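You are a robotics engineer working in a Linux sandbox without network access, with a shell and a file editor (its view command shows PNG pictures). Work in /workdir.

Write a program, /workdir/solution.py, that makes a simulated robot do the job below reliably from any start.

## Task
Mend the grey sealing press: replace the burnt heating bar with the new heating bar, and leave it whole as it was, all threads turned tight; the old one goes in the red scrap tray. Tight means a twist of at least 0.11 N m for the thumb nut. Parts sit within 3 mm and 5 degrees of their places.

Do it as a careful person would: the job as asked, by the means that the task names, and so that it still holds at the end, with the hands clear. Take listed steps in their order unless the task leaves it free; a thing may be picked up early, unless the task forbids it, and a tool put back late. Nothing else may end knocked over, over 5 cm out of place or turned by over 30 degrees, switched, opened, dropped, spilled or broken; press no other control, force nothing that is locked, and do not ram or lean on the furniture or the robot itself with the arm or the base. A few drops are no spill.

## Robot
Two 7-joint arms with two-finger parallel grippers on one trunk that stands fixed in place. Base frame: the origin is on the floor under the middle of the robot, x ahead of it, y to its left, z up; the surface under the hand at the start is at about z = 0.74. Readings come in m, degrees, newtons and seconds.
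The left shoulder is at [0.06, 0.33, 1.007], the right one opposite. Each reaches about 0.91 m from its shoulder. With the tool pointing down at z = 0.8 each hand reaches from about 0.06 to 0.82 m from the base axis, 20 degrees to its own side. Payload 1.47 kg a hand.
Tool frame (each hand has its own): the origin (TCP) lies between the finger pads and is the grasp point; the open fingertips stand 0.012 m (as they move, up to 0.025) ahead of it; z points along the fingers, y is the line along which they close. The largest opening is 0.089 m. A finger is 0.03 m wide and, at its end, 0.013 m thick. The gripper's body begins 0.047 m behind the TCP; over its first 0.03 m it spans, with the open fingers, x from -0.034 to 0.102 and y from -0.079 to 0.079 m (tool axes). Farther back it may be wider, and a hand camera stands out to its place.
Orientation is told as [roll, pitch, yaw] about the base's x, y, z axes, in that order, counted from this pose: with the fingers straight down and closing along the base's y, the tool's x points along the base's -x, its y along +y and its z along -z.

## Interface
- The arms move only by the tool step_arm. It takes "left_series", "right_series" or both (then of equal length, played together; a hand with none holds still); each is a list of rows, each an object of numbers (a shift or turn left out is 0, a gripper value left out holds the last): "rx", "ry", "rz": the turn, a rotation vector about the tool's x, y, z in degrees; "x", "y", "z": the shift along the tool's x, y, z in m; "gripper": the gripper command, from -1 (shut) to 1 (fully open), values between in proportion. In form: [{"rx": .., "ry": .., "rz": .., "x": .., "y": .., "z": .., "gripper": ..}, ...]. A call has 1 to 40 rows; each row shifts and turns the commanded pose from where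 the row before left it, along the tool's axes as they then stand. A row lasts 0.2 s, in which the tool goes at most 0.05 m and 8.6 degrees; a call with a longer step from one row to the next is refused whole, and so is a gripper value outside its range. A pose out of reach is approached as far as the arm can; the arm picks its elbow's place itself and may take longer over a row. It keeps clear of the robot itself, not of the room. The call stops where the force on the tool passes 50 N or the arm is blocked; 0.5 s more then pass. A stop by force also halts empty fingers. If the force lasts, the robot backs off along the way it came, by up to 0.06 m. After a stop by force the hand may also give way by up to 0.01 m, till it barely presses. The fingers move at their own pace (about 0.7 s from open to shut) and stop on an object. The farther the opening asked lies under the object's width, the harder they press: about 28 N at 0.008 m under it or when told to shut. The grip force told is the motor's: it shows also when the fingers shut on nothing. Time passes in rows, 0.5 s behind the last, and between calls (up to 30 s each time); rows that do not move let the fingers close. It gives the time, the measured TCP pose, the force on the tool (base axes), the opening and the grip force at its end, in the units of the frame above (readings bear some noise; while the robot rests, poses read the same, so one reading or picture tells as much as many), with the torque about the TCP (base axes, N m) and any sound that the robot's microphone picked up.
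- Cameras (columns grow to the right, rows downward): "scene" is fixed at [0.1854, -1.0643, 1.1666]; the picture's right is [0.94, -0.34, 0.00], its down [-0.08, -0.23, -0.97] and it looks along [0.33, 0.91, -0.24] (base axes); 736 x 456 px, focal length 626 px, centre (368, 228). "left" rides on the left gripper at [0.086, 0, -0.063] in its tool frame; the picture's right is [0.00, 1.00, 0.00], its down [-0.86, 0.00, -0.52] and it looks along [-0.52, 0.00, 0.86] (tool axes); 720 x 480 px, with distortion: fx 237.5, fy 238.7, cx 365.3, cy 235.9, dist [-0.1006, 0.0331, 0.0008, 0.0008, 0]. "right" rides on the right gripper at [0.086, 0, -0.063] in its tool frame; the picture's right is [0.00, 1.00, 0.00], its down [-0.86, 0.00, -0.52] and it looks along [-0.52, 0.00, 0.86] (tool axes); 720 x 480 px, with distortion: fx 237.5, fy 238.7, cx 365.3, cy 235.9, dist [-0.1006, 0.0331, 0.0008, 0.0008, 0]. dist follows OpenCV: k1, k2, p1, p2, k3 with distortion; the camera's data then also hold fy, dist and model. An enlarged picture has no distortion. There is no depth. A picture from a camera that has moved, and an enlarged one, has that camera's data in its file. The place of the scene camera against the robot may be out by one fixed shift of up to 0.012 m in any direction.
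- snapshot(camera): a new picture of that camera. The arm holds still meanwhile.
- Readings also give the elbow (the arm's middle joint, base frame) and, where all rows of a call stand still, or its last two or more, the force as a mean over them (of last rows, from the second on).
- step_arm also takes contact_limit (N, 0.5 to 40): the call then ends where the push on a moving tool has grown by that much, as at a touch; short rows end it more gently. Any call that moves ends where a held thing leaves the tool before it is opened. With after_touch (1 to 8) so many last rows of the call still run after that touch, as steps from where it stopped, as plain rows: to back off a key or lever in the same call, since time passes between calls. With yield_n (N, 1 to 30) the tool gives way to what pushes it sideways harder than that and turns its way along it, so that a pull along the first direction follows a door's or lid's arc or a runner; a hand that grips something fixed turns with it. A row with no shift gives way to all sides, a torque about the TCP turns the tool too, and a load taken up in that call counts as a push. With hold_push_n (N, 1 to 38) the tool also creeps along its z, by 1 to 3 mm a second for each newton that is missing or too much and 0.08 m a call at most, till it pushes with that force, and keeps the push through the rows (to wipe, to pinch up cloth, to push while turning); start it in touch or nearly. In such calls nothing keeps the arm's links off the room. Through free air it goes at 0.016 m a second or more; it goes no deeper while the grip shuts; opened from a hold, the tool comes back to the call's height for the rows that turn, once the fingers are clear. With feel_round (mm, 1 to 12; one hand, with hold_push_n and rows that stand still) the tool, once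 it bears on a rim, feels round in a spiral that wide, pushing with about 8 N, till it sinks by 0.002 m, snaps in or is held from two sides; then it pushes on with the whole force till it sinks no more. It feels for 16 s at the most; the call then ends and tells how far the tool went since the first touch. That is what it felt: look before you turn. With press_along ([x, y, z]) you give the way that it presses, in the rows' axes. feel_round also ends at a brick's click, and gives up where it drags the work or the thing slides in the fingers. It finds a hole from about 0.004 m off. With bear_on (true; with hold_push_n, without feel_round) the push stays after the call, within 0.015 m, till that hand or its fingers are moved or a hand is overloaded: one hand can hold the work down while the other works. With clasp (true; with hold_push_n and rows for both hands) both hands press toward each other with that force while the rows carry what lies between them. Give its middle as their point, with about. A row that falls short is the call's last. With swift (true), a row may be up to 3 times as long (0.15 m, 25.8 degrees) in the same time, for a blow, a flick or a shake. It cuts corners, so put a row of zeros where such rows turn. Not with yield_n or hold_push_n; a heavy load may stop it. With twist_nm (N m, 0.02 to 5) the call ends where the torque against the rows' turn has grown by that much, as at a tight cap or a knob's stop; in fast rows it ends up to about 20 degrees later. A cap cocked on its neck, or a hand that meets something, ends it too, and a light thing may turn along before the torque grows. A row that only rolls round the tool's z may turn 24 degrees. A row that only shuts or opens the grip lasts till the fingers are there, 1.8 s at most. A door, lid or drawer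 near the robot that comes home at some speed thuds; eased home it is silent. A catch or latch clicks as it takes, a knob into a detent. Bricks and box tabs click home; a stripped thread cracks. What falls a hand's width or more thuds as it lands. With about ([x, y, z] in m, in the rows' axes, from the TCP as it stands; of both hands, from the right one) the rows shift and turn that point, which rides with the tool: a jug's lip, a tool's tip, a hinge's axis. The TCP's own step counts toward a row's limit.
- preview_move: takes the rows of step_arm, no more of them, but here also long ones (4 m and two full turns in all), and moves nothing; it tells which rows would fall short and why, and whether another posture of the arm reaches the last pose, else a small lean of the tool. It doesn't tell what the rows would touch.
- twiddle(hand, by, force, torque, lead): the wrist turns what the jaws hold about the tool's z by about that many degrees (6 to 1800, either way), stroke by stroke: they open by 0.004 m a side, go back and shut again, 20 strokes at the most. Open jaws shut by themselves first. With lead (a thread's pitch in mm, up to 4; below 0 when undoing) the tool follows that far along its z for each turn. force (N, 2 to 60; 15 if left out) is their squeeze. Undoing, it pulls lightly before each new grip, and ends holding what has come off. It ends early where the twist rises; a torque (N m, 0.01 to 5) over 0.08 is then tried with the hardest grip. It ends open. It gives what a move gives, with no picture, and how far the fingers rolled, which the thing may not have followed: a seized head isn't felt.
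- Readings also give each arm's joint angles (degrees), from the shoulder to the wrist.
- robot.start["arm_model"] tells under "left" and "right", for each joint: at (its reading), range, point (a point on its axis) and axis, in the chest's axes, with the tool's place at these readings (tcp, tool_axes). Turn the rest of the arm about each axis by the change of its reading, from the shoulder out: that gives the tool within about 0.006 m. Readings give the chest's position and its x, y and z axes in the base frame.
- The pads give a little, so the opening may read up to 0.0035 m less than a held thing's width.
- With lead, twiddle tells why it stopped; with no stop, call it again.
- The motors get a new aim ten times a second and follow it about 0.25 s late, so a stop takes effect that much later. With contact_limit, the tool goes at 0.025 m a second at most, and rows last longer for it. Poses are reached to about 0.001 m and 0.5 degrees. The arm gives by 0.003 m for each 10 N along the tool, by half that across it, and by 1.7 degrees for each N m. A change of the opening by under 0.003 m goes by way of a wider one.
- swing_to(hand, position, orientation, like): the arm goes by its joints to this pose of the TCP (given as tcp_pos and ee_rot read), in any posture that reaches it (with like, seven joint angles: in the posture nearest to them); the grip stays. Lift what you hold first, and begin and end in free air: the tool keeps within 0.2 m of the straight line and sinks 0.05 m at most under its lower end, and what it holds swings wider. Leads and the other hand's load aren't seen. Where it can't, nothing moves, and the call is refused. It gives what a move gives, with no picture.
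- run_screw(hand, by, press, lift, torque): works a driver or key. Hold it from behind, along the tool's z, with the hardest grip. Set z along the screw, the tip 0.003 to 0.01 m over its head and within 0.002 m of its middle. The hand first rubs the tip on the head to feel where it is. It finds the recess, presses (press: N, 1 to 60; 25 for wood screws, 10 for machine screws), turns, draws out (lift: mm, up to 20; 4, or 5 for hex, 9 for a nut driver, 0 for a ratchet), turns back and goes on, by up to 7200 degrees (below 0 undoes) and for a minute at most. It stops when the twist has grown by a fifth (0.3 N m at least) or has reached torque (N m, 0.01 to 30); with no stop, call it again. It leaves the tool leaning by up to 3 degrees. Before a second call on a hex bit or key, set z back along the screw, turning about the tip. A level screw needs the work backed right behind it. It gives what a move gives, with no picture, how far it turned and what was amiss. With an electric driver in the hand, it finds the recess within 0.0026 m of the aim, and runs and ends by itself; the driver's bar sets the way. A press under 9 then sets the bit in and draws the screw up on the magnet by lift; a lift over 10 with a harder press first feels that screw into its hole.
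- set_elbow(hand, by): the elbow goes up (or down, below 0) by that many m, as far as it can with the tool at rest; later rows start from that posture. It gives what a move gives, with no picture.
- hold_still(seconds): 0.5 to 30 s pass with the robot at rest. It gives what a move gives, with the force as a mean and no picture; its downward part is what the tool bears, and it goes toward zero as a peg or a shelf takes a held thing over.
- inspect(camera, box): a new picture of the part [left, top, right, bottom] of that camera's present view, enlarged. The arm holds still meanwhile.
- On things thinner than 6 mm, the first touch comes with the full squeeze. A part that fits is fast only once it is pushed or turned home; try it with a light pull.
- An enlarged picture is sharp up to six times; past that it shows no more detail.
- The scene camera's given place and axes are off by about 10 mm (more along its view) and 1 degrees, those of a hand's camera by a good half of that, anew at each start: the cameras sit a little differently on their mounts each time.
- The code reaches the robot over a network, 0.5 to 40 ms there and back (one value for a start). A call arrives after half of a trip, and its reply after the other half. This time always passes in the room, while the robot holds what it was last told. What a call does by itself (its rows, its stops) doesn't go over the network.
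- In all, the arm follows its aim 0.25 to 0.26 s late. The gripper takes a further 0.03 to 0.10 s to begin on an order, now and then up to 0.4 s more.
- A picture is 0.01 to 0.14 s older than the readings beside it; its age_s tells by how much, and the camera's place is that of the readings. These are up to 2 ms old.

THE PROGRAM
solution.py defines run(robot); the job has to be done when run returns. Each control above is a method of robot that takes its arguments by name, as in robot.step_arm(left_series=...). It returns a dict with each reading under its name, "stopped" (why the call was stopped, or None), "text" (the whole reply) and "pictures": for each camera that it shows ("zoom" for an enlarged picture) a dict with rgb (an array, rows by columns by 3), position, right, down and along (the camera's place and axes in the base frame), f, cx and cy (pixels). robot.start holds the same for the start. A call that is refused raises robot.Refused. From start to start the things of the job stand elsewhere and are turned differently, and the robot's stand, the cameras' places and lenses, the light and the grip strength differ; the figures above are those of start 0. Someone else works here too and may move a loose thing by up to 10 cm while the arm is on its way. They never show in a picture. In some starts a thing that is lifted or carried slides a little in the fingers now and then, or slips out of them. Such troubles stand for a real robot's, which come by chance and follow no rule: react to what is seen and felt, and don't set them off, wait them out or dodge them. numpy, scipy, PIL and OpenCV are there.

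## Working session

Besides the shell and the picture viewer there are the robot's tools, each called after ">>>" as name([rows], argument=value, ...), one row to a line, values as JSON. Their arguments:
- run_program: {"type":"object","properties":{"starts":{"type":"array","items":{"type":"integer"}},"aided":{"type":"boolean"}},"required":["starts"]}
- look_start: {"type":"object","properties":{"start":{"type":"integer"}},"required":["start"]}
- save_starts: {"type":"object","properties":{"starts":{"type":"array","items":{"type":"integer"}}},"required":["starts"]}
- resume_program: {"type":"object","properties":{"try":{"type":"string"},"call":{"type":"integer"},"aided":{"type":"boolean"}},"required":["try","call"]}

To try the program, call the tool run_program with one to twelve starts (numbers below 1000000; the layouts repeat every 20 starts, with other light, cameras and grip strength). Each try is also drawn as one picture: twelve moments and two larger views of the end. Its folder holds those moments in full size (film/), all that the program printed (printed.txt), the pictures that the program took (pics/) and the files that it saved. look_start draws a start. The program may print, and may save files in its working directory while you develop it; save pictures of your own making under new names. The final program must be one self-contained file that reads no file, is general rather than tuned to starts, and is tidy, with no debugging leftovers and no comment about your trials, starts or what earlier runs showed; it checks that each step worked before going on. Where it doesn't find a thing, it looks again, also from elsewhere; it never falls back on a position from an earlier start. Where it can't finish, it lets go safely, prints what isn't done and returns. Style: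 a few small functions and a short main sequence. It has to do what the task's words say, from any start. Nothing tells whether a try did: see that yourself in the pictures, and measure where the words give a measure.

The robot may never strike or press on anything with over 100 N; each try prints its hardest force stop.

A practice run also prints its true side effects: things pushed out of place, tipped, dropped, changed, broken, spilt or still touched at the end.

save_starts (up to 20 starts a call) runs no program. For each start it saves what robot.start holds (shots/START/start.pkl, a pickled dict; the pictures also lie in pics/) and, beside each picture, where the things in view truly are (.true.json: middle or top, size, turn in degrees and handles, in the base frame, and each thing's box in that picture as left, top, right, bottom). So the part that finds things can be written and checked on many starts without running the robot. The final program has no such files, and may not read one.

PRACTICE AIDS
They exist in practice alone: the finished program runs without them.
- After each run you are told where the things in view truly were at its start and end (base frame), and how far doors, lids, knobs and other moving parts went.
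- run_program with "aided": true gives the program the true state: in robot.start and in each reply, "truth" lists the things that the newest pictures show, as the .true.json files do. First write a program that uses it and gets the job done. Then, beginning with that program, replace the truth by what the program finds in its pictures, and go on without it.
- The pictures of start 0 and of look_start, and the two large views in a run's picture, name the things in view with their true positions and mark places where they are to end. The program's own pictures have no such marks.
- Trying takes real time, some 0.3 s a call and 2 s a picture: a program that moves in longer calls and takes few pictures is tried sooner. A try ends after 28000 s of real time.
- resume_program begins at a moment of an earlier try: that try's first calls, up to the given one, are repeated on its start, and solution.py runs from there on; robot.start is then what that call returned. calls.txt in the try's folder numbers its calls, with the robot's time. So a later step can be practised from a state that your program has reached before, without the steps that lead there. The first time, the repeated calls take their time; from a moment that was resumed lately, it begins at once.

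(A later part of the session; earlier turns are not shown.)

>>> run_program(starts=[12,13,14,15,16,17,18,19], aided=true)

```text
start 12: the program ran to its end; ended at 20 s after 23 calls; force stops 0; side effects: none; picture: runs/027_start12/film.png
truly, at the start (base frame, m): grey press body middle [0.586, 0.071, 0.789], turned -107.0 degrees; new heating bar middle [0.399, -0.007, 0.756], turned -92.0 degrees; cloth cover middle [0.584, 0.051, 0.798], turned -107.0 degrees; press arm middle [0.588, 0.065, 0.827], turned -107.0 degrees; thumb nut middle [0.617, 0.162, 0.803], turned -107.0 degrees; thumb nut middle [0.551, -0.06, 0.803], turned -107.0 degrees; scrap tray top [0.58, -0.212, 0.744], turned 172.0 degrees; yellow sample cone middle [0.437, 0.315, 0.806], turned -90.0 degrees; blue sample cone middle [0.513, 0.315, 0.806], turned -90.0 degrees; red sample cone middle [0.589, 0.315, 0.806], turned -90.0 degrees; red scrap tray middle [0.58, -0.212, 0.751], turned 172.0 degrees; card rest middle [0.399, -0.007, 0.746], turned -92.0 degrees; cone carrier middle [0.551, 0.315, 0.782], turned -90.0 degrees; green sample cone middle [0.665, 0.315, 0.806], turned -90.0 degrees; toothpick pot middle [0.426, 0.47, 0.769], turned -90.0 degrees; leaflet middle [0.85, -0.051, 0.873], turned -89.0 degrees
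truly, at the end (base frame, m): grey press body middle [0.586, 0.071, 0.789], turned -107.0 degrees; new heating bar middle [0.399, -0.007, 0.756], turned -92.0 degrees; cloth cover middle [0.584, 0.051, 0.798], turned -107.0 degrees; press arm middle [0.588, 0.065, 0.827], turned -107.0 degrees; thumb nut middle [0.617, 0.162, 0.803], turned -107.0 degrees; thumb nut middle [0.551, -0.06, 0.803], turned -107.0 degrees; scrap tray top [0.58, -0.212, 0.744], turned 172.0 degrees; yellow sample cone middle [0.437, 0.315, 0.806], turned -90.0 degrees; toothpick pot middle [0.426, 0.47, 0.769], turned -90.0 degrees; blue sample cone middle [0.513, 0.315, 0.806], turned -90.0 degrees; green t-shirt middle [0.406, -0.585, 0.762]; red sample cone middle [0.589, 0.315, 0.806], turned -90.0 degrees; cone carrier middle [0.551, 0.315, 0.782], turned -90.0 degrees; stand plinth middle [0.587, 0.53, 0.752], turned -90.0 degrees; green sample cone middle [0.665, 0.315, 0.806], turned -90.0 degrees; red checked tea towel middle [0.643, -0.567, 0.759]
[#18] The press is mended, and the burnt bar is in the scrap tray.

start 13: the program ran to its end; ended at 23 s after 24 calls; force stops 0; side effects: none; picture: runs/027_start13/film.png
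truly, at the start (base frame, m): grey press body middle [0.618, -0.053, 0.789], turned -97.0 degrees; new heating bar middle [0.523, 0.215, 0.756], turned -125.0 degrees; cloth cover middle [0.619, -0.074, 0.798], turned -97.0 degrees; press arm middle [0.621, -0.059, 0.827], turned -97.0 degrees; thumb nut middle [0.634, 0.041, 0.803], turned -97.0 degrees; thumb nut middle [0.605, -0.189, 0.803], turned -97.0 degrees; scrap tray top [0.437, -0.089, 0.744], turned -89.0 degrees; yellow sample cone middle [0.437, 0.365, 0.806], turned -90.0 degrees; card rest middle [0.523, 0.215, 0.746], turned -125.0 degrees; blue sample cone middle [0.513, 0.365, 0.806], turned -90.0 degrees; red sample cone middle [0.589, 0.365, 0.806], turned -90.0 degrees; red scrap tray middle [0.437, -0.089, 0.751], turned -89.0 degrees; red checked tea towel middle [0.643, -0.517, 0.759]; cone carrier middle [0.551, 0.365, 0.782], turned -90.0 degrees; green t-shirt middle [0.406, -0.535, 0.762]; green sample cone middle [0.665, 0.365, 0.806], turned -90.0 degrees
truly, at the end (base frame, m): grey press body middle [0.618, -0.053, 0.789], turned -97.0 degrees; new heating bar middle [0.523, 0.215, 0.756], turned -125.0 degrees; cloth cover middle [0.619, -0.074, 0.798], turned -97.0 degrees; press arm middle [0.621, -0.059, 0.827], turned -97.0 degrees; thumb nut middle [0.634, 0.041, 0.803], turned -97.0 degrees; thumb nut middle [0.605, -0.189, 0.803], turned -97.0 degrees; scrap tray top [0.437, -0.089, 0.744], turned -89.0 degrees; yellow sample cone middle [0.437, 0.365, 0.806], turned -90.0 degrees; blue sample cone middle [0.513, 0.365, 0.806], turned -90.0 degrees; toothpick pot middle [0.426, 0.52, 0.769], turned -90.0 degrees; green t-shirt middle [0.406, -0.535, 0.762]; red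 sample cone middle [0.589, 0.365, 0.806], turned -90.0 degrees; cone carrier middle [0.551, 0.365, 0.782], turned -90.0 degrees; green sample cone middle [0.665, 0.365, 0.806], turned -90.0 degrees; stand plinth middle [0.587, 0.58, 0.752], turned -90.0 degrees; red checked tea towel middle [0.643, -0.517, 0.759]
[#18] The press is mended, and the burnt bar is in the scrap tray.

start 14: the program ran to its end; ended at 24 s after 24 calls; force stops 0; side effects: none; picture: runs/027_start14/film.png
truly, at the start (base frame, m): grey press body middle [0.576, -0.116, 0.789], turned -84.0 degrees; new heating bar middle [0.524, 0.164, 0.756], turned -113.0 degrees; cloth cover middle [0.582, -0.135, 0.798], turned -84.0 degrees; press arm middle [0.581, -0.12, 0.827], turned -84.0 degrees; thumb nut middle [0.571, -0.02, 0.803], turned -84.0 degrees; thumb nut middle [0.593, -0.251, 0.803], turned -84.0 degrees; scrap tray top [0.415, -0.141, 0.744], turned -90.0 degrees; yellow sample cone middle [0.437, 0.315, 0.806], turned -90.0 degrees; blue sample cone middle [0.513, 0.315, 0.806], turned -90.0 degrees; card rest middle [0.524, 0.164, 0.746], turned -113.0 degrees; red sample cone middle [0.589, 0.315, 0.806], turned -90.0 degrees; cone carrier middle [0.551, 0.315, 0.782], turned -90.0 degrees; green sample cone middle [0.665, 0.315, 0.806], turned -90.0 degrees; red scrap tray middle [0.415, -0.141, 0.751], turned -90.0 degrees; toothpick pot middle [0.426, 0.47, 0.769], turned -90.0 degrees
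truly, at the end (base frame, m): grey press body middle [0.576, -0.116, 0.789], turned -84.0 degrees; new heating bar middle [0.524, 0.164, 0.756], turned -113.0 degrees; cloth cover middle [0.582, -0.135, 0.798], turned -84.0 degrees; press arm middle [0.581, -0.12, 0.827], turned -84.0 degrees; thumb nut middle [0.571, -0.02, 0.803], turned -84.0 degrees; thumb nut middle [0.593, -0.251, 0.803], turned -84.0 degrees; scrap tray top [0.415, -0.141, 0.744], turned -90.0 degrees; yellow sample cone middle [0.437, 0.315, 0.806], turned -90.0 degrees; toothpick pot middle [0.426, 0.47, 0.769], turned -90.0 degrees; blue sample cone middle [0.513, 0.315, 0.806], turned -90.0 degrees; green t-shirt middle [0.406, -0.585, 0.762]; red sample cone middle [0.589, 0.315, 0.806], turned -90.0 degrees; cone carrier middle [0.551, 0.315, 0.782], turned -90.0 degrees; stand plinth middle [0.587, 0.53, 0.752], turned -90.0 degrees; green sample cone middle [0.665, 0.315, 0.806], turned -90.0 degrees; red checked tea towel middle [0.643, -0.567, 0.759]
[#18] The press is mended, and the burnt bar is in the scrap tray.

start 15: the program ran to its end; ended at 21 s after 24 calls; force stops 0; side effects: none; picture: runs/027_start15/film.png
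truly, at the start (base frame, m): grey press body middle [0.535, 0.07, 0.789], turned -98.0 degrees; new heating bar middle [0.358, 0.16, 0.756], turned -80.0 degrees; cloth cover middle [0.536, 0.05, 0.798], turned -98.0 degrees; press arm middle [0.538, 0.065, 0.827], turned -98.0 degrees; thumb nut middle [0.553, 0.165, 0.803], turned -98.0 degrees; thumb nut middle [0.52, -0.065, 0.803], turned -98.0 degrees; scrap tray top [0.385, -0.085, 0.744], turned -87.0 degrees; yellow sample cone middle [0.387, 0.365, 0.806], turned -90.0 degrees; blue sample cone middle [0.463, 0.365, 0.806], turned -90.0 degrees; red scrap tray middle [0.385, -0.085, 0.751], turned -87.0 degrees; red sample cone middle [0.539, 0.365, 0.806], turned -90.0 degrees; card rest middle [0.358, 0.16, 0.746], turned -80.0 degrees; cone carrier middle [0.501, 0.365, 0.782], turned -90.0 degrees; green sample cone middle [0.615, 0.365, 0.806], turned -90.0 degrees; leaflet middle [0.759, -0.06, 0.873], turned -88.0 degrees; toothpick pot middle [0.376, 0.52, 0.769], turned -90.0 degrees
truly, at the end (base frame, m): grey press body middle [0.535, 0.07, 0.789], turned -98.0 degrees; new heating bar middle [0.358, 0.16, 0.756], turned -80.0 degrees; cloth cover middle [0.536, 0.05, 0.798], turned -98.0 degrees; press arm middle [0.538, 0.065, 0.827], turned -98.0 degrees; thumb nut middle [0.553, 0.165, 0.803], turned -98.0 degrees; thumb nut middle [0.52, -0.065, 0.803], turned -98.0 degrees; scrap tray top [0.385, -0.085, 0.744], turned -87.0 degrees; yellow sample cone middle [0.387, 0.365, 0.806], turned -90.0 degrees; blue sample cone middle [0.463, 0.365, 0.806], turned -90.0 degrees; toothpick pot middle [0.376, 0.52, 0.769], turned -90.0 degrees; red sample cone middle [0.539, 0.365, 0.806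], turned -90.0 degrees; green t-shirt middle [0.356, -0.535, 0.762]; cone carrier middle [0.501, 0.365, 0.782], turned -90.0 degrees; green sample cone middle [0.615, 0.365, 0.806], turned -90.0 degrees; stand plinth middle [0.537, 0.58, 0.752], turned -90.0 degrees; red checked tea towel middle [0.593, -0.517, 0.759]
[#18] The press is mended, and the burnt bar is in the scrap tray.

start 16: the program ran to its end; ended at 27 s after 24 calls; force stops 0; side effects: none; picture: runs/027_start16/film.png
truly, at the start (base frame, m): grey press body middle [0.551, -0.082, 0.789], turned -73.0 degrees; new heating bar middle [0.371, 0.13, 0.756], turned -101.0 degrees; cloth cover middle [0.561, -0.1, 0.798], turned -73.0 degrees; press arm middle [0.557, -0.085, 0.827], turned -73.0 degrees; thumb nut middle [0.526, 0.011, 0.803], turned -73.0 degrees; thumb nut middle [0.596, -0.21, 0.803], turned -73.0 degrees; scrap tray top [0.381, -0.155, 0.744], turned -90.0 degrees; card rest middle [0.371, 0.13, 0.746], turned -101.0 degrees; yellow sample cone middle [0.387, 0.315, 0.806], turned -90.0 degrees; blue sample cone middle [0.463, 0.315, 0.806], turned -90.0 degrees; red scrap tray middle [0.381, -0.155, 0.751], turned -90.0 degrees; red sample cone middle [0.539, 0.315, 0.806], turned -90.0 degrees; cone carrier middle [0.501, 0.315, 0.782], turned -90.0 degrees; red checked tea towel middle [0.593, -0.567, 0.759]; green sample cone middle [0.615, 0.315, 0.806], turned -90.0 degrees; green t-shirt middle [0.356, -0.585, 0.762]
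truly, at the end (base frame, m): grey press body middle [0.551, -0.082, 0.789], turned -73.0 degrees; new heating bar middle [0.371, 0.13, 0.756], turned -101.0 degrees; cloth cover middle [0.561, -0.1, 0.798], turned -73.0 degrees; press arm middle [0.557, -0.085, 0.827], turned -73.0 degrees; thumb nut middle [0.526, 0.011, 0.803], turned -73.0 degrees; thumb nut middle [0.596, -0.21, 0.803], turned -73.0 degrees; scrap tray top [0.381, -0.155, 0.744], turned -90.0 degrees; yellow sample cone middle [0.387, 0.315, 0.806], turned -90.0 degrees; blue sample cone middle [0.463, 0.315, 0.806], turned -90.0 degrees; toothpick pot middle [0.376, 0.47, 0.769], turned -90.0 degrees; red sample cone middle [0.539, 0.315, 0.806], turned -90.0 degrees; green t-shirt middle [0.356, -0.585, 0.762]; cone carrier middle [0.501, 0.315, 0.782], turned -90.0 degrees; stand plinth middle [0.537, 0.53, 0.752], turned -90.0 degrees; green sample cone middle [0.615, 0.315, 0.806], turned -90.0 degrees; red checked tea towel middle [0.593, -0.567, 0.759]
[#18] The press is mended, and the burnt bar is in the scrap tray.

start 17: the program ran to its end; ended at 23 s after 24 calls; force stops 0; side effects: none; picture: runs/027_start17/film.png
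truly, at the start (base frame, m): grey press body middle [0.62, -0.036, 0.789], turned -87.0 degrees; new heating bar middle [0.393, 0.1, 0.756], turned -84.0 degrees; cloth cover middle [0.625, -0.056, 0.798], turned -87.0 degrees; press arm middle [0.624, -0.041, 0.827], turned -87.0 degrees; thumb nut middle [0.619, 0.06, 0.803], turned -87.0 degrees; thumb nut middle [0.631, -0.172, 0.803], turned -87.0 degrees; scrap tray top [0.496, -0.097, 0.744], turned 91.0 degrees; yellow sample cone middle [0.387, 0.365, 0.806], turned -90.0 degrees; card rest middle [0.393, 0.1, 0.746], turned -84.0 degrees; blue sample cone middle [0.463, 0.365, 0.806], turned -90.0 degrees; red scrap tray middle [0.496, -0.097, 0.751], turned 91.0 degrees; red sample cone middle [0.539, 0.365, 0.806], turned -90.0 degrees; cone carrier middle [0.501, 0.365, 0.782], turned -90.0 degrees; green sample cone middle [0.615, 0.365, 0.806], turned -90.0 degrees
truly, at the end (base frame, m): grey press body middle [0.62, -0.036, 0.789], turned -87.0 degrees; new heating bar middle [0.393, 0.1, 0.756], turned -84.0 degrees; cloth cover middle [0.625, -0.056, 0.798], turned -87.0 degrees; press arm middle [0.624, -0.041, 0.827], turned -87.0 degrees; thumb nut middle [0.619, 0.06, 0.803], turned -87.0 degrees; thumb nut middle [0.631, -0.172, 0.803], turned -87.0 degrees; scrap tray top [0.496, -0.097, 0.744], turned 91.0 degrees; yellow sample cone middle [0.387, 0.365, 0.806], turned -90.0 degrees; blue sample cone middle [0.463, 0.365, 0.806], turned -90.0 degrees; toothpick pot middle [0.376, 0.52, 0.769], turned -90.0 degrees; red sample cone middle [0.539, 0.365, 0.806], turned -90.0 degrees; green t-shirt middle [0.356, -0.535, 0.762]; cone carrier middle [0.501, 0.365, 0.782], turned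 -90.0 degrees; green sample cone middle [0.615, 0.365, 0.806], turned -90.0 degrees; stand plinth middle [0.537, 0.58, 0.752], turned -90.0 degrees; red checked tea towel middle [0.593, -0.517, 0.759]
[#18] The press is mended, and the burnt bar is in the scrap tray.

start 18: the program ran to its end; ended at 22 s after 24 calls; force stops 0; side effects: none; picture: runs/027_start18/film.png
truly, at the start (base frame, m): grey press body middle [0.572, -0.008, 0.789], turned -109.0 degrees; new heating bar middle [0.392, 0.204, 0.756], turned -67.0 degrees; cloth cover middle [0.569, -0.028, 0.798], turned -109.0 degrees; press arm middle [0.574, -0.014, 0.827], turned -109.0 degrees; thumb nut middle [0.606, 0.082, 0.803], turned -109.0 degrees; thumb nut middle [0.532, -0.138, 0.803], turned -109.0 degrees; scrap tray top [0.38, -0.093, 0.744], turned -89.0 degrees; red scrap tray middle [0.38, -0.093, 0.751], turned -89.0 degrees; yellow sample cone middle [0.387, 0.365, 0.806], turned -90.0 degrees; card rest middle [0.392, 0.204, 0.746], turned -67.0 degrees; blue sample cone middle [0.463, 0.365, 0.806], turned -90.0 degrees; red sample cone middle [0.539, 0.365, 0.806], turned -90.0 degrees; cone carrier middle [0.501, 0.365, 0.782], turned -90.0 degrees; green sample cone middle [0.615, 0.365, 0.806], turned -90.0 degrees
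truly, at the end (base frame, m): grey press body middle [0.572, -0.008, 0.789], turned -109.0 degrees; new heating bar middle [0.392, 0.204, 0.756], turned -67.0 degrees; cloth cover middle [0.569, -0.028, 0.798], turned -109.0 degrees; press arm middle [0.574, -0.014, 0.827], turned -109.0 degrees; thumb nut middle [0.606, 0.082, 0.803], turned -109.0 degrees; thumb nut middle [0.532, -0.138, 0.803], turned -109.0 degrees; scrap tray top [0.38, -0.093, 0.744], turned -89.0 degrees; yellow sample cone middle [0.387, 0.365, 0.806], turned -90.0 degrees; blue sample cone middle [0.463, 0.365, 0.806], turned -90.0 degrees; toothpick pot middle [0.376, 0.52, 0.769], turned -90.0 degrees; red sample cone middle [0.539, 0.365, 0.806], turned -90.0 degrees; green t-shirt middle [0.356, -0.535, 0.762]; cone carrier middle [0.501, 0.365, 0.782], turned -90.0 degrees; green sample cone middle [0.615, 0.365, 0.806], turned -90.0 degrees; stand plinth middle [0.537, 0.58, 0.752], turned -90.0 degrees; red checked tea towel middle [0.593, -0.517, 0.759]
[#18] The press is mended, and the burnt bar is in the scrap tray.

start 19: the program ran to its end; ended at 23 s after 24 calls; force stops 0; side effects: none; picture: runs/027_start19/film.png
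truly, at the start (base frame, m): grey press body middle [0.591, 0.02, 0.789], turned -74.0 degrees; new heating bar middle [0.407, 0.139, 0.756], turned -62.0 degrees; cloth cover middle [0.601, 0.002, 0.798], turned -74.0 degrees; press arm middle [0.597, 0.016, 0.827], turned -74.0 degrees; thumb nut middle [0.568, 0.113, 0.803], turned -74.0 degrees; thumb nut middle [0.633, -0.11, 0.803], turned -74.0 degrees; scrap tray top [0.404, -0.126, 0.744], turned -103.0 degrees; red scrap tray middle [0.404, -0.126, 0.751], turned -103.0 degrees; yellow sample cone middle [0.387, 0.365, 0.806], turned -90.0 degrees; blue sample cone middle [0.463, 0.365, 0.806], turned -90.0 degrees; card rest middle [0.407, 0.139, 0.746], turned -62.0 degrees; red sample cone middle [0.539, 0.365, 0.806], turned -90.0 degrees; cone carrier middle [0.501, 0.365, 0.782], turned -90.0 degrees; green sample cone middle [0.615, 0.365, 0.806], turned -90.0 degrees
truly, at the end (base frame, m): grey press body middle [0.591, 0.02, 0.789], turned -74.0 degrees; new heating bar middle [0.407, 0.139, 0.756], turned -62.0 degrees; cloth cover middle [0.601, 0.002, 0.798], turned -74.0 degrees; press arm middle [0.597, 0.016, 0.827], turned -74.0 degrees; thumb nut middle [0.568, 0.113, 0.803], turned -74.0 degrees; thumb nut middle [0.633, -0.11, 0.803], turned -74.0 degrees; scrap tray top [0.404, -0.126, 0.744], turned -103.0 degrees; yellow sample cone middle [0.387, 0.365, 0.806], turned -90.0 degrees; blue sample cone middle [0.463, 0.365, 0.806], turned -90.0 degrees; toothpick pot middle [0.376, 0.52, 0.769], turned -90.0 degrees; red sample cone middle [0.539, 0.365, 0.806], turned -90.0 degrees; green t-shirt middle [0.356, -0.535, 0.762]; cone carrier middle [0.501, 0.365, 0.782], turned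 -90.0 degrees; green sample cone middle [0.615, 0.365, 0.806], turned -90.0 degrees; stand plinth middle [0.537, 0.58, 0.752], turned -90.0 degrees; red checked tea towel middle [0.593, -0.517, 0.759]
[#18] The press is mended, and the burnt bar is in the scrap tray.
```

```bash
cd /workdir; ls; wc -l src/*.py; cat mk.sh xmk.sh; cat dev/hook.py
```

```text
dev
ev.sh
lg.sh
m.png
m_scene0.png
m_scene1.png
mk.sh
mont.py
pics
runs
shots
solution.py
src
src_018
src_023
src_024
start0
summ.py
xmk.sh
   73 src/a_geom.py
  238 src/b_view.py
  125 src/c_parts.py
  204 src/d_hand.py
  604 src/e_job.py
 1244 total
#!/bin/bash
cd /workdir; cat src/[a-z]_*.py > solution.py; [ "$1" = final ] || cat dev/hook.py >> solution.py; python -m pyflakes solution.py 2>/dev/null; python -m py_compile solution.py && wc -l solution.py; rm -rf __pycache__
#!/bin/bash
# xmk.sh dev/exp.py : src + hook + experiment (defines mend)
cd /workdir; cat src/[a-z]_*.py dev/hook.py "$@" > solution.py; python -m pyflakes solution.py 2>/dev/null | grep -v redefinition; python -m py_compile solution.py && wc -l solution.py; rm -rf __pycache__


# ---- dev hook
import pickle, builtins, traceback
_log = open('log.txt', 'w')
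def log(*a): builtins.print(*a, file=_log, flush=True)
def print(*a): log('PRINT', *a); builtins.print(f"[#{Spy.me.n}]", *a)
np.set_printoptions(precision=4, suppress=True, linewidth=200)
class Spy:
    def __init__(s, robot): Spy.me = s; s.robot, s.start, s.Refused, s.n, s.pics, s.last, s.tag, s.truth, s.fits = robot, robot.start, robot.Refused, 0, [], robot.start, '', {}, []; s.drop, s.drops = False, 0; s.rng = np.random.default_rng(int(robot.start['pictures'].get('left', {'rgb': np.zeros(1)})['rgb'].sum()))
    def __getattr__(s, name):
        def call(**k):
            if s.drop and name == 'step_arm':
                s.drop = False; key = next(a for a in k if 'series' in a); rows = [dict(r) for r in k[key][:s.rng.integers(len(k[key])) + 1]]
                rows[-1]['gripper'] = 2 * (s.last[key[:-7] + '_gripper_width'] + 0.008) / OPEN - 1
                s.n += 1; s.robot.step_arm(**{key: rows}); k = {key: [{'gripper': -1}]}; print('INJECTED DROP after row', len(rows))
            s.n += 1; r = getattr(s.robot, name)(**k)
            if 'time_s' in r: s.last = r
            if r.get('truth'): s.truth = r['truth']
            if name == 'inspect':
                r['pictures']['zoom']['idx'] = len(s.pics); pic = dict(r['pictures']['zoom']); pic.pop('rgb'); side = k['camera']
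                s.pics.append(dict(pic, n=s.n, tag=s.tag, side=side, box=k['box'], p=s.last.get(side + '_tcp_pos'), rot=s.last.get(side + '_ee_rot'), w=s.last.get(side + '_gripper_width'), truth=r.get('truth')))
            elif name == 'swing_to': log(f"  #{s.n} SWING {k['hand']}", r[k['hand'] + '_joint angles'], r[k['hand'] + '_tcp_pos'])
            elif name == 'step_arm':
                side = 'left' if 'left_series' in k else 'right'; g = lambda n: np.array(r[side + '_' + n]); rows = k[side + '_series']
                opt = {a: b for a, b in k.items() if 'series' not in a}
                extra = [l[:160] for l in r['text'].split('\n') if not l.startswith(('left_', 'right_', 'chest', 'time', 'stopped')) and 'joints allow' not in l]
                log(f"  #{s.n} t={r['time_s']} {side[0]} {len(rows)}{' g' if 'gripper' in rows[0] else ''} {opt or ''} p={g('tcp_pos')} r={g('ee_rot')} F={g('contact_force')} Tz={g('torque')[2]} w={g('gripper_width')} q={g('joint angles')[:3]} {'STOP ' + r['stopped'][:90] if r['stopped'] else ''} {extra or ''}")
            return r
        return call
def _fmt(f): return f"{(f[:3, 3] * 1000).round(1)} {Rotation.from_matrix(f[:3, :3]).as_euler('xyz', degrees=True).round(1)}"
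_view_init = View.__init__
def _vi(self, picture, camera, tint): _view_init(self, picture, camera, tint); self.idx, self.tint, self.hidden = picture['idx'], tint, []
View.__init__ = _vi
_hide = View.hide
def _hd(self, points): _hide(self, points); self.hidden.append(points)
View.hide = _hd
_fit = fit
def fit(outlines, views, start, freedom, reach):
    frame = _fit(outlines, views, start, freedom, reach); s = Spy.me
    name = next((k for k, v in globals().items() if isinstance(v, Shape) and v.outlines is outlines), 'FINGERS')
    want = dict(ARM='cloth cover|press arm', COVER='cloth cover', NEW_BAR='new heating bar', OLD_BAR='burnt heating bar', NUT='thumb nut', TRAY='red scrap tray', PINS='grey press body', NUTS='thumb nut').get(name, '').split('|')
    tr = [t for t in s.truth if t['name'] in want and 'centre' in t]
    log(f"FIT {len(s.fits)} {name} {'hand' if freedom is IN_FINGERS else 'flat' if freedom is FLAT else 'loose'} {_fmt(frame)} moved {(between(start, frame)[:3] * 1000).round(1)} agree {[round(float(agreement([o], frame, views)), 2) for o in outlines]}", [(t['centre'], t['yaw'], t['tilt']) for t in tr])
    s.fits.append(dict(name=name, start=start, frame=frame, freedom=freedom, n=s.n, views=[(v.idx, v.camera, v.tint, v.hidden) for v in views], truth=s.truth))
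    return frame
def _name_of(marks):
    for k, v in globals().items():
        if isinstance(v, Shape):
            if v.marks is marks: return k
            for l in v.lies:
                if l.marks is marks: return f'{k}/{l.roll}'
_cands = candidates
def candidates(bench, part, views, fallen, barred):
    r = list(_cands(bench, part, views, fallen, barred))
    log('SEARCH', part.name, [v.idx for v in views], ' | '.join('%.2f %s %s %d' % (s, l and l.roll, (f[:3, 3] * 1000).round().astype(int), yaw_of(f)) for s, f, l in sorted(r, key=lambda c: -c[0])[:3]))
    return r
_home = home_in
def home_in(marks, views, guess, overhang):
    r = _home(marks, views, guess, overhang); s = Spy.me
    log('HOME', _name_of(marks), '%.2f' % r[0], _fmt(r[1]), [v.idx for v in views])
    s.fits.append(dict(name='HOME ' + _name_of(marks), start=guess, frame=r[1], freedom=None, n=s.n, views=[(v.idx, v.camera, v.tint, v.hidden) for v in views], truth=s.truth))
    return r
def _truth_of(part):
    want = part.name.replace('scrap tray', 'red scrap tray')
    return [(t['centre'], t['yaw'], t['tilt']) for t in Spy.me.truth if t['name'] == want and 'centre' in t]
def _wrap(name):
    f = globals()[name]
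    def g(*a, **k):
        log(f"STEP {name} #{Spy.me.n} t={Spy.me.last['time_s']}", [(x.name + (f' lie {x.lie.roll}' if x.lie else '') + ('' if x.frame is None else ' ' + _fmt(x.frame))) if isinstance(x, Part) else x.side if isinstance(x, Hand) else _fmt(x) for x in a if isinstance(x, (Part, Hand)) or (isinstance(x, np.ndarray) and x.shape == (4, 4))])
        r = f(*a, **k)
        if name == 'peer': log('PEER', _fmt(r[0]), r[1] and r[1].roll, _truth_of(a[2]))
        if name == 'choose_parking': log('PARK', _fmt(r))
        return r
    globals()[name] = g
for _n in ('move', 'put', 'pick', 'screw_down', 'peer', 'rake', 'hand_over', 'lay_aside', 'choose_parking'): _wrap(_n)
DROP = 0.25; DROPS = 2; DROP_ONLY = ''
_carry = carry
def carry(bench, hand, target):
    s = Spy.me
    if s.drops < DROPS and DROP_ONLY in hand.part.name and s.rng.random() < DROP: s.drop = True; s.drops += 1
    try: _carry(bench, hand, target)
    finally: s.drop = False
_run = run
def run(robot):
    s = Spy(robot)
    if not all(k in s.start.get('pictures', {}) for k in ('left', 'right')):
        s.start = dict(s.start, pictures={k: robot.snapshot(camera=k)['pictures'][k] for k in ('left', 'right')})
    try: _run(s)
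    except Exception: log(traceback.format_exc()); raise
    finally: pickle.dump(s.pics, open('pics.pkl', 'wb')); pickle.dump(s.fits, open('fits.pkl', 'wb'))
```

```bash
cd /workdir; cat src/a_geom.py src/b_view.py
```

```text
"""Replaces the burnt heating bar of the sealing press.

The press is a stack: body, heating bar on two pins, cloth cover on two studs, two thumb nuts, arm in its forks.
The parts are found with the hand cameras, which are calibrated on their own fingers, and are seated by touch.
"""
import itertools
from dataclasses import dataclass

import cv2
import numpy as np
from scipy.spatial.transform import Rotation

UP = np.array([0.0, 0.0, 1.0])
TABLE = 0.74
RANDOM = np.random.default_rng(0)


# ---------------------------------------------------------------- poses (4 x 4 matrices)

def pose(x=0.0, y=0.0, z=0.0, yaw=0.0):
    return rigid([x, y, z], Rotation.from_euler("z", yaw, degrees=True).as_matrix())


def rigid(position, axes):
    return np.vstack([np.column_stack([axes, position]), [0, 0, 0, 1]])


def nudge(step):
    """The pose for a shift and a rotation vector."""
    return rigid(step[:3], Rotation.from_rotvec(step[3:]).as_matrix())


def leaning(roll=0.0, pitch=0.0):
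    return nudge(np.radians([0, 0, 0, roll, pitch, 0]))


def levelled(frame):
    return pose(*frame[:3, 3], yaw_of(frame))


def between(a, b):
    """The shift and rotation vector that lead from pose a to pose b, in a's axes."""
    change = np.linalg.inv(a) @ b
    return np.r_[change[:3, 3], Rotation.from_matrix(change[:3, :3]).as_rotvec()]


def stages(start, end, pace, turn):
    """Poses on the straight way to an end, at most pace (m) and turn (degrees) apart."""
    way = between(start, end)
    count = int(max(np.linalg.norm(way[:3]) / pace, np.degrees(np.linalg.norm(way[3:])) / turn)) + 1
    return [start @ nudge(way * (i + 1) / count) for i in range(count)]


def carried(frame, points):
    return np.asarray(points) @ frame[:3, :3].T + frame[:3, 3]


def yaw_of(frame):
    return np.degrees(np.arctan2(frame[1, 0], frame[0, 0]))


def apart(a, b):
    """The level distance between two poses."""
    return np.linalg.norm(a[:2, 3] - b[:2, 3])


def unit(vectors):
    return vectors / np.linalg.norm(vectors, axis=-1, keepdims=True)


def lattice(xs, ys, zs):
    return np.array([(x, y, z) for x in xs for y in ys for z in zs], float)



# ---------------------------------------------------------------- pictures

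SHADES = {  # each is low on the bare bench and near 1 on its material
    "brass": lambda r, g, b: (g - b) / np.clip(g, 0.3, 0.8) / 0.6,
    "cloth": lambda r, g, b: np.minimum((r - b) / (r + 0.1), 2 * (g - b) / (g + 0.1)) / 0.36,
    "red": lambda r, g, b: (r - 1.3 * g) / (r + 0.1) / 0.35,
    "black": lambda r, g, b: (0.66 - np.maximum(r, g)) / 0.4,
    "pale": lambda r, g, b: (g - 0.8) / 0.6,
    "dim": lambda r, g, b: (1.1 - r) / 0.6,
    "green": lambda r, g, b: (g - r) / (g + 0.1) / 0.04,
}


def bench_colour(rgb):
    pixels = rgb.reshape(-1, 3).astype(float)
    grey = (pixels.max(axis=1) < 1.25 * pixels.min(axis=1)) & (pixels.min(axis=1) > 0.6 * np.median(pixels))
    return np.median(pixels[grey], axis=0)


class View:
    """An undistorted picture, white-balanced on the bench, and its camera's pose."""

    def __init__(self, picture, camera, tint):
        self.rgb = (picture["rgb"] / tint).astype(np.float32)
        self.camera, self.eye = camera, camera[:3, 3]
        self.focal = picture["f"]
        self.centre = np.array([picture["cx"], picture["cy"]]) - 0.5
        self.clear = np.ones(self.rgb.shape[:2], np.float32)

    def pixels(self, points):
        local = carried(np.linalg.inv(self.camera), points)
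        return (self.centre + self.focal * local[..., :2] / np.maximum(local[..., 2:], 0.005)).astype(np.float32)

    def hide(self, points):
        cv2.fillConvexPoly(self.clear, cv2.convexHull(self.pixels(points).astype(np.int32)), 0)

    def colours(self, points):
        """The colours at a 2-D array of points, and which of these are in sight."""
        at = self.pixels(points)
        return cv2.remap(self.rgb, at, None, cv2.INTER_LINEAR), cv2.remap(self.clear, at, None, cv2.INTER_LINEAR) > 0.99

    def shade(self, name, points):
        rgb, seen = self.colours(points)
        return np.clip(SHADES[name](*np.moveaxis(rgb, -1, 0)), 0, 1), seen


def mean_shade(shade, views, points):
    """A shade at a 2-D array of points, as the mean of the views that see each."""
    values, seen = zip(*(view.shade(shade, points) for view in views))
    return np.sum(np.multiply(values, seen), axis=0) / np.maximum(np.sum(seen, axis=0, dtype=np.float32), 1)


# ---------------------------------------------------------------- fits to close pictures

@dataclass
class Outline:
    """Points on an edge, run anticlockwise round a shade."""
    shade: str
    points: np.ndarray
    tangents: np.ndarray
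    wall: float = 0.0  # the height of the side below the edge
    rounding: float = 0.0  # the radius by which the surface stands off from the points


def lines(shade, segments, **options):
    segments = np.array(segments, float)
    points = np.concatenate([np.linspace(start, end, 24) for start, end in segments])
    return Outline(shade, points, np.repeat(unit(segments[:, 1] - segments[:, 0]), 24, axis=0), **options)


def sides(shade, back, front, y, z, **options):
    return lines(shade, [[(back, -y, z), (front, -y, z)], [(front, y, z), (back, y, z)]], **options)


def ends(shade, back, front, y, z, **options):
    return lines(shade, [[(back, y, z), (back, -y, z)], [(front, -y, z), (front, y, z)]], **options)


def ring(x, radius, z, count):
    angles = np.linspace(0, 2 * np.pi, count, endpoint=False)
    return np.column_stack([x + radius * np.cos(angles), radius * np.sin(angles), np.full(count, z)])


def circle(shade, x, radius, z, **options):
    return Outline(shade, ring(x, radius, z, 32), np.cross(UP, ring(0, 1, 0, 32)), **options)


def edges(outline, frame, view, reach):
    """Look across the outline for its edge: the points in sight, the ways across, the offsets, the contrasts."""
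    points, tangents = carried(frame, outline.points), outline.tangents @ frame[:3, :3].T
    facing = np.sum(np.cross(tangents, frame[:3, 2]) * (view.eye - points), axis=1) > 0
    points = points - np.outer(facing * outline.wall, frame[:3, 2])
    across = unit(np.cross(points - view.eye, tangents))
    points = points + outline.rounding * across
    offsets = np.linspace(-1.5 * reach, 1.5 * reach, 61)
    profile, seen = view.shade(outline.shade, points[:, None] + offsets[:, None] * across[:, None])
    fall = cv2.filter2D(profile, -1, np.array([[1, 2, 2, 1, 0, -1, -2, -2, -1]]) / 6)[:, 10:-10]
    near = fall >= 0.7 * fall.max(axis=1, keepdims=True)
    near &= np.abs(np.arange(41) - fall.argmax(axis=1)[:, None]) < 8
    offset = np.sum(near * fall * offsets[10:-10], axis=1) / np.maximum(np.sum(near * fall, axis=1), 1e-6)
    seen = seen[:, 10:-10].all(axis=1)
    return points[seen], across[seen], offset[seen], fall.max(axis=1)[seen]


def agreement(outlines, frame, views):
    """The share of its points in sight that lie on an edge, for the worst of the outlines."""
    shares = []
    for outline in outlines:
        _, _, offset, contrast = map(np.concatenate, zip(*(edges(outline, frame, view, 0.002) for view in views)))
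        shares.append(np.sum((np.abs(offset) < 0.0009) & (contrast > 0.08)) / max(len(offset), 16))
    return min(shares)


def fit(outlines, views, start, freedom, reach):
    """Shift and turn a frame, by about its freedom (m, degrees), till its outlines lie on edges within reach."""
    stiffness = 0.0003 / np.maximum(np.r_[freedom[:3], np.radians(freedom[3:])], 1e-7)
    frame = start
    for reach in np.r_[reach, np.geomspace(reach, 0.001, 6), 0.001]:
        found = [edges(outline, frame, view, reach) for view in views for outline in outlines]
        points, across, offset, contrast = map(np.concatenate, zip(*found))
        slopes = np.hstack([across @ frame[:3, :3], np.cross(points - frame[:3, 3], across) @ frame[:3, :3]])
        step = np.zeros(6)
        for scale in (1.0, 0.5, 0.25, 0.15, 0.15):
            miss = offset - slopes @ step
            weight = np.clip(contrast / 0.2, 0, 1) / (1 + (miss / (scale * reach)) ** 2)
            step = np.linalg.solve(slopes.T * weight @ slopes + np.diag(stiffness ** 2),
                                   slopes.T * weight @ offset - stiffness ** 2 * between(start, frame))
        frame = frame @ nudge(step)
    return frame


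def roughness(views, frame, half_side):
    """How much the brightness varies from millimetre to millimetre over a square, in the calmest view."""
    span = np.arange(-half_side, half_side, 0.001)
    points = carried(frame, lattice(span, span, [0])).reshape(len(span), -1, 3)
    return min(np.hypot(*np.gradient(np.log(view.colours(points)[0][..., 0] + 0.02))).mean() for view in views)


def likeness(marks, views, positions, axes):
    """How well the views show all of the marks, for each of many frames."""
    contrasts = []
    for shade, on, off in marks:
        points = positions[:, None] + np.vstack([on, off]) @ axes.transpose(0, 2, 1)
        values = mean_shade(shade, views, points)
        contrasts.append(values[:, :len(on)].mean(axis=1) - values[:, len(on):].mean(axis=1))
    return np.prod(np.maximum(contrasts, 0.01), axis=0) ** (1 / len(marks))


def home_in(marks, views, guess, overhang):
    """The likeliest frame for marks that may slope, found by drawing ever closer samples: its score and the frame."""
    mean = np.r_[guess[:3, 3], np.radians(yaw_of(guess)), 0]
    spread = np.diag(np.r_[[0.005 + 0.1 * overhang] * 3, 0.013 / (overhang + 0.013), 0.2] ** 2)
    for count in (6000, 3000, *[600] * 12):
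        samples = RANDOM.multivariate_normal(mean, spread, count)
        samples[:, 4] = np.clip(samples[:, 4], -0.7, 0.7)
        samples[:, 2] = np.maximum(samples[:, 2], TABLE + overhang * np.abs(np.sin(samples[:, 4])))
        scores = likeness(marks, views, samples[:, :3], Rotation.from_euler("ZY", samples[:, 3:]).as_matrix())
        best = np.argsort(scores)[-40:]
        mean, spread = samples[best].mean(axis=0), 1.5 * np.cov(samples[best].T)
    return scores[best].mean(), rigid(mean[:3], Rotation.from_euler("ZY", mean[3:]).as_matrix())


# ---------------------------------------------------------------- charts of the bench, from wide pictures

CELL = 0.002
GRID = np.stack(np.meshgrid(np.arange(0.24, 0.78, CELL), np.arange(-0.56, 0.44, CELL), [0.0], indexing="ij"), -1)[:, :, 0]


def distances(point):
    return np.linalg.norm(GRID[..., :2] - point[:2], axis=-1)


def cells_of(points):
    return np.round((points - GRID[0, 0])[..., :2] / CELL).astype(np.int32)


def read_off(chart, points):
    rows, columns = np.clip(cells_of(points), 0, np.array(chart.shape) - 1).T
    return chart[rows, columns]


def covered(points):
    """A chart of what lies within the hull of some points."""
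    return cv2.fillConvexPoly(np.zeros(GRID.shape[:2], np.uint8), cv2.convexHull(cells_of(points)[:, ::-1].copy()), 1) > 0


def widened(chart, margin):
    return cv2.dilate(chart.astype(np.float32), np.ones([2 * round(margin / CELL) + 1] * 2))


def clearance(free):
    """A chart of how far it is to the nearest cell that is not free."""
    return cv2.distanceTransform(np.pad(np.uint8(free), 1), cv2.DIST_L2, 5)[1:-1, 1:-1] * CELL


def shifted(chart, offsets):
    """For each offset, the chart as read that far from each of its cells."""
    cells = np.round(offsets[:, :2] / CELL).astype(int)
    margin, (rows, columns) = np.abs(cells).max(), chart.shape
    padded = np.pad(chart, margin)
    return [padded[i:i + rows, j:j + columns] for i, j in cells + margin]


def best_frame(scores, z):
    """The highest score of (yaw, chart of scores) pairs, and its frame."""
    score, cell, yaw = max((chart.max(), chart.argmax(), yaw) for yaw, chart in scores)
    return score, pose(*GRID.reshape(-1, 3)[cell, :2], z, yaw)


def search(marks, period, views, z, bias, contrast=1.0):
    """Where something that lies at a height shows all of its marks best: the score and the frame."""
    charts = [mean_shade(shade, views, GRID + UP * (z + on[0, 2])) for shade, on, _ in marks]

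    def score(turn):
        return np.min([sum(shifted(chart, carried(turn, on))) / len(on) - sum(shifted(chart, carried(turn, off))) / len(off)
                       for chart, (_, on, off) in zip(charts, marks)], axis=0)

    return best_frame(((yaw, score(pose(yaw=yaw)) / contrast + bias) for yaw in range(0, period, 3 if period > 90 else period)), z)


def bare_table(views):
    """Charts of where the grey bench lies bare, and the wooden table beside it."""
    bench, wood = np.zeros((2, *GRID.shape[:2]), bool)
    for view in views:
        rgb, seen = view.colours(GRID + UP * TABLE)
        r, g, b = np.moveaxis(cv2.GaussianBlur(rgb, (0, 0), 1) + 0.01, -1, 0)
        smooth = np.hypot(*np.gradient(np.log(g))) < 0.02
        bench |= wide_patches(seen & smooth & (np.abs(r / b - 1) < 0.12) & (g > 0.7))
        wood |= wide_patches(seen & (np.abs(r / g - 1.25) < 0.22) & (np.abs(b / g - 0.65) < 0.18) & (g > 0.55))
    return bench, wood


def wide_patches(chart):
    opened = cv2.morphologyEx(chart.astype(np.uint8), cv2.MORPH_OPEN, np.ones((7, 7)))
    _, labels, stats, _ = cv2.connectedComponentsWithStats(opened, connectivity=4)
    return (labels > 0) & (stats[labels, cv2.CC_STAT_AREA] * CELL ** 2 > 0.015)
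```

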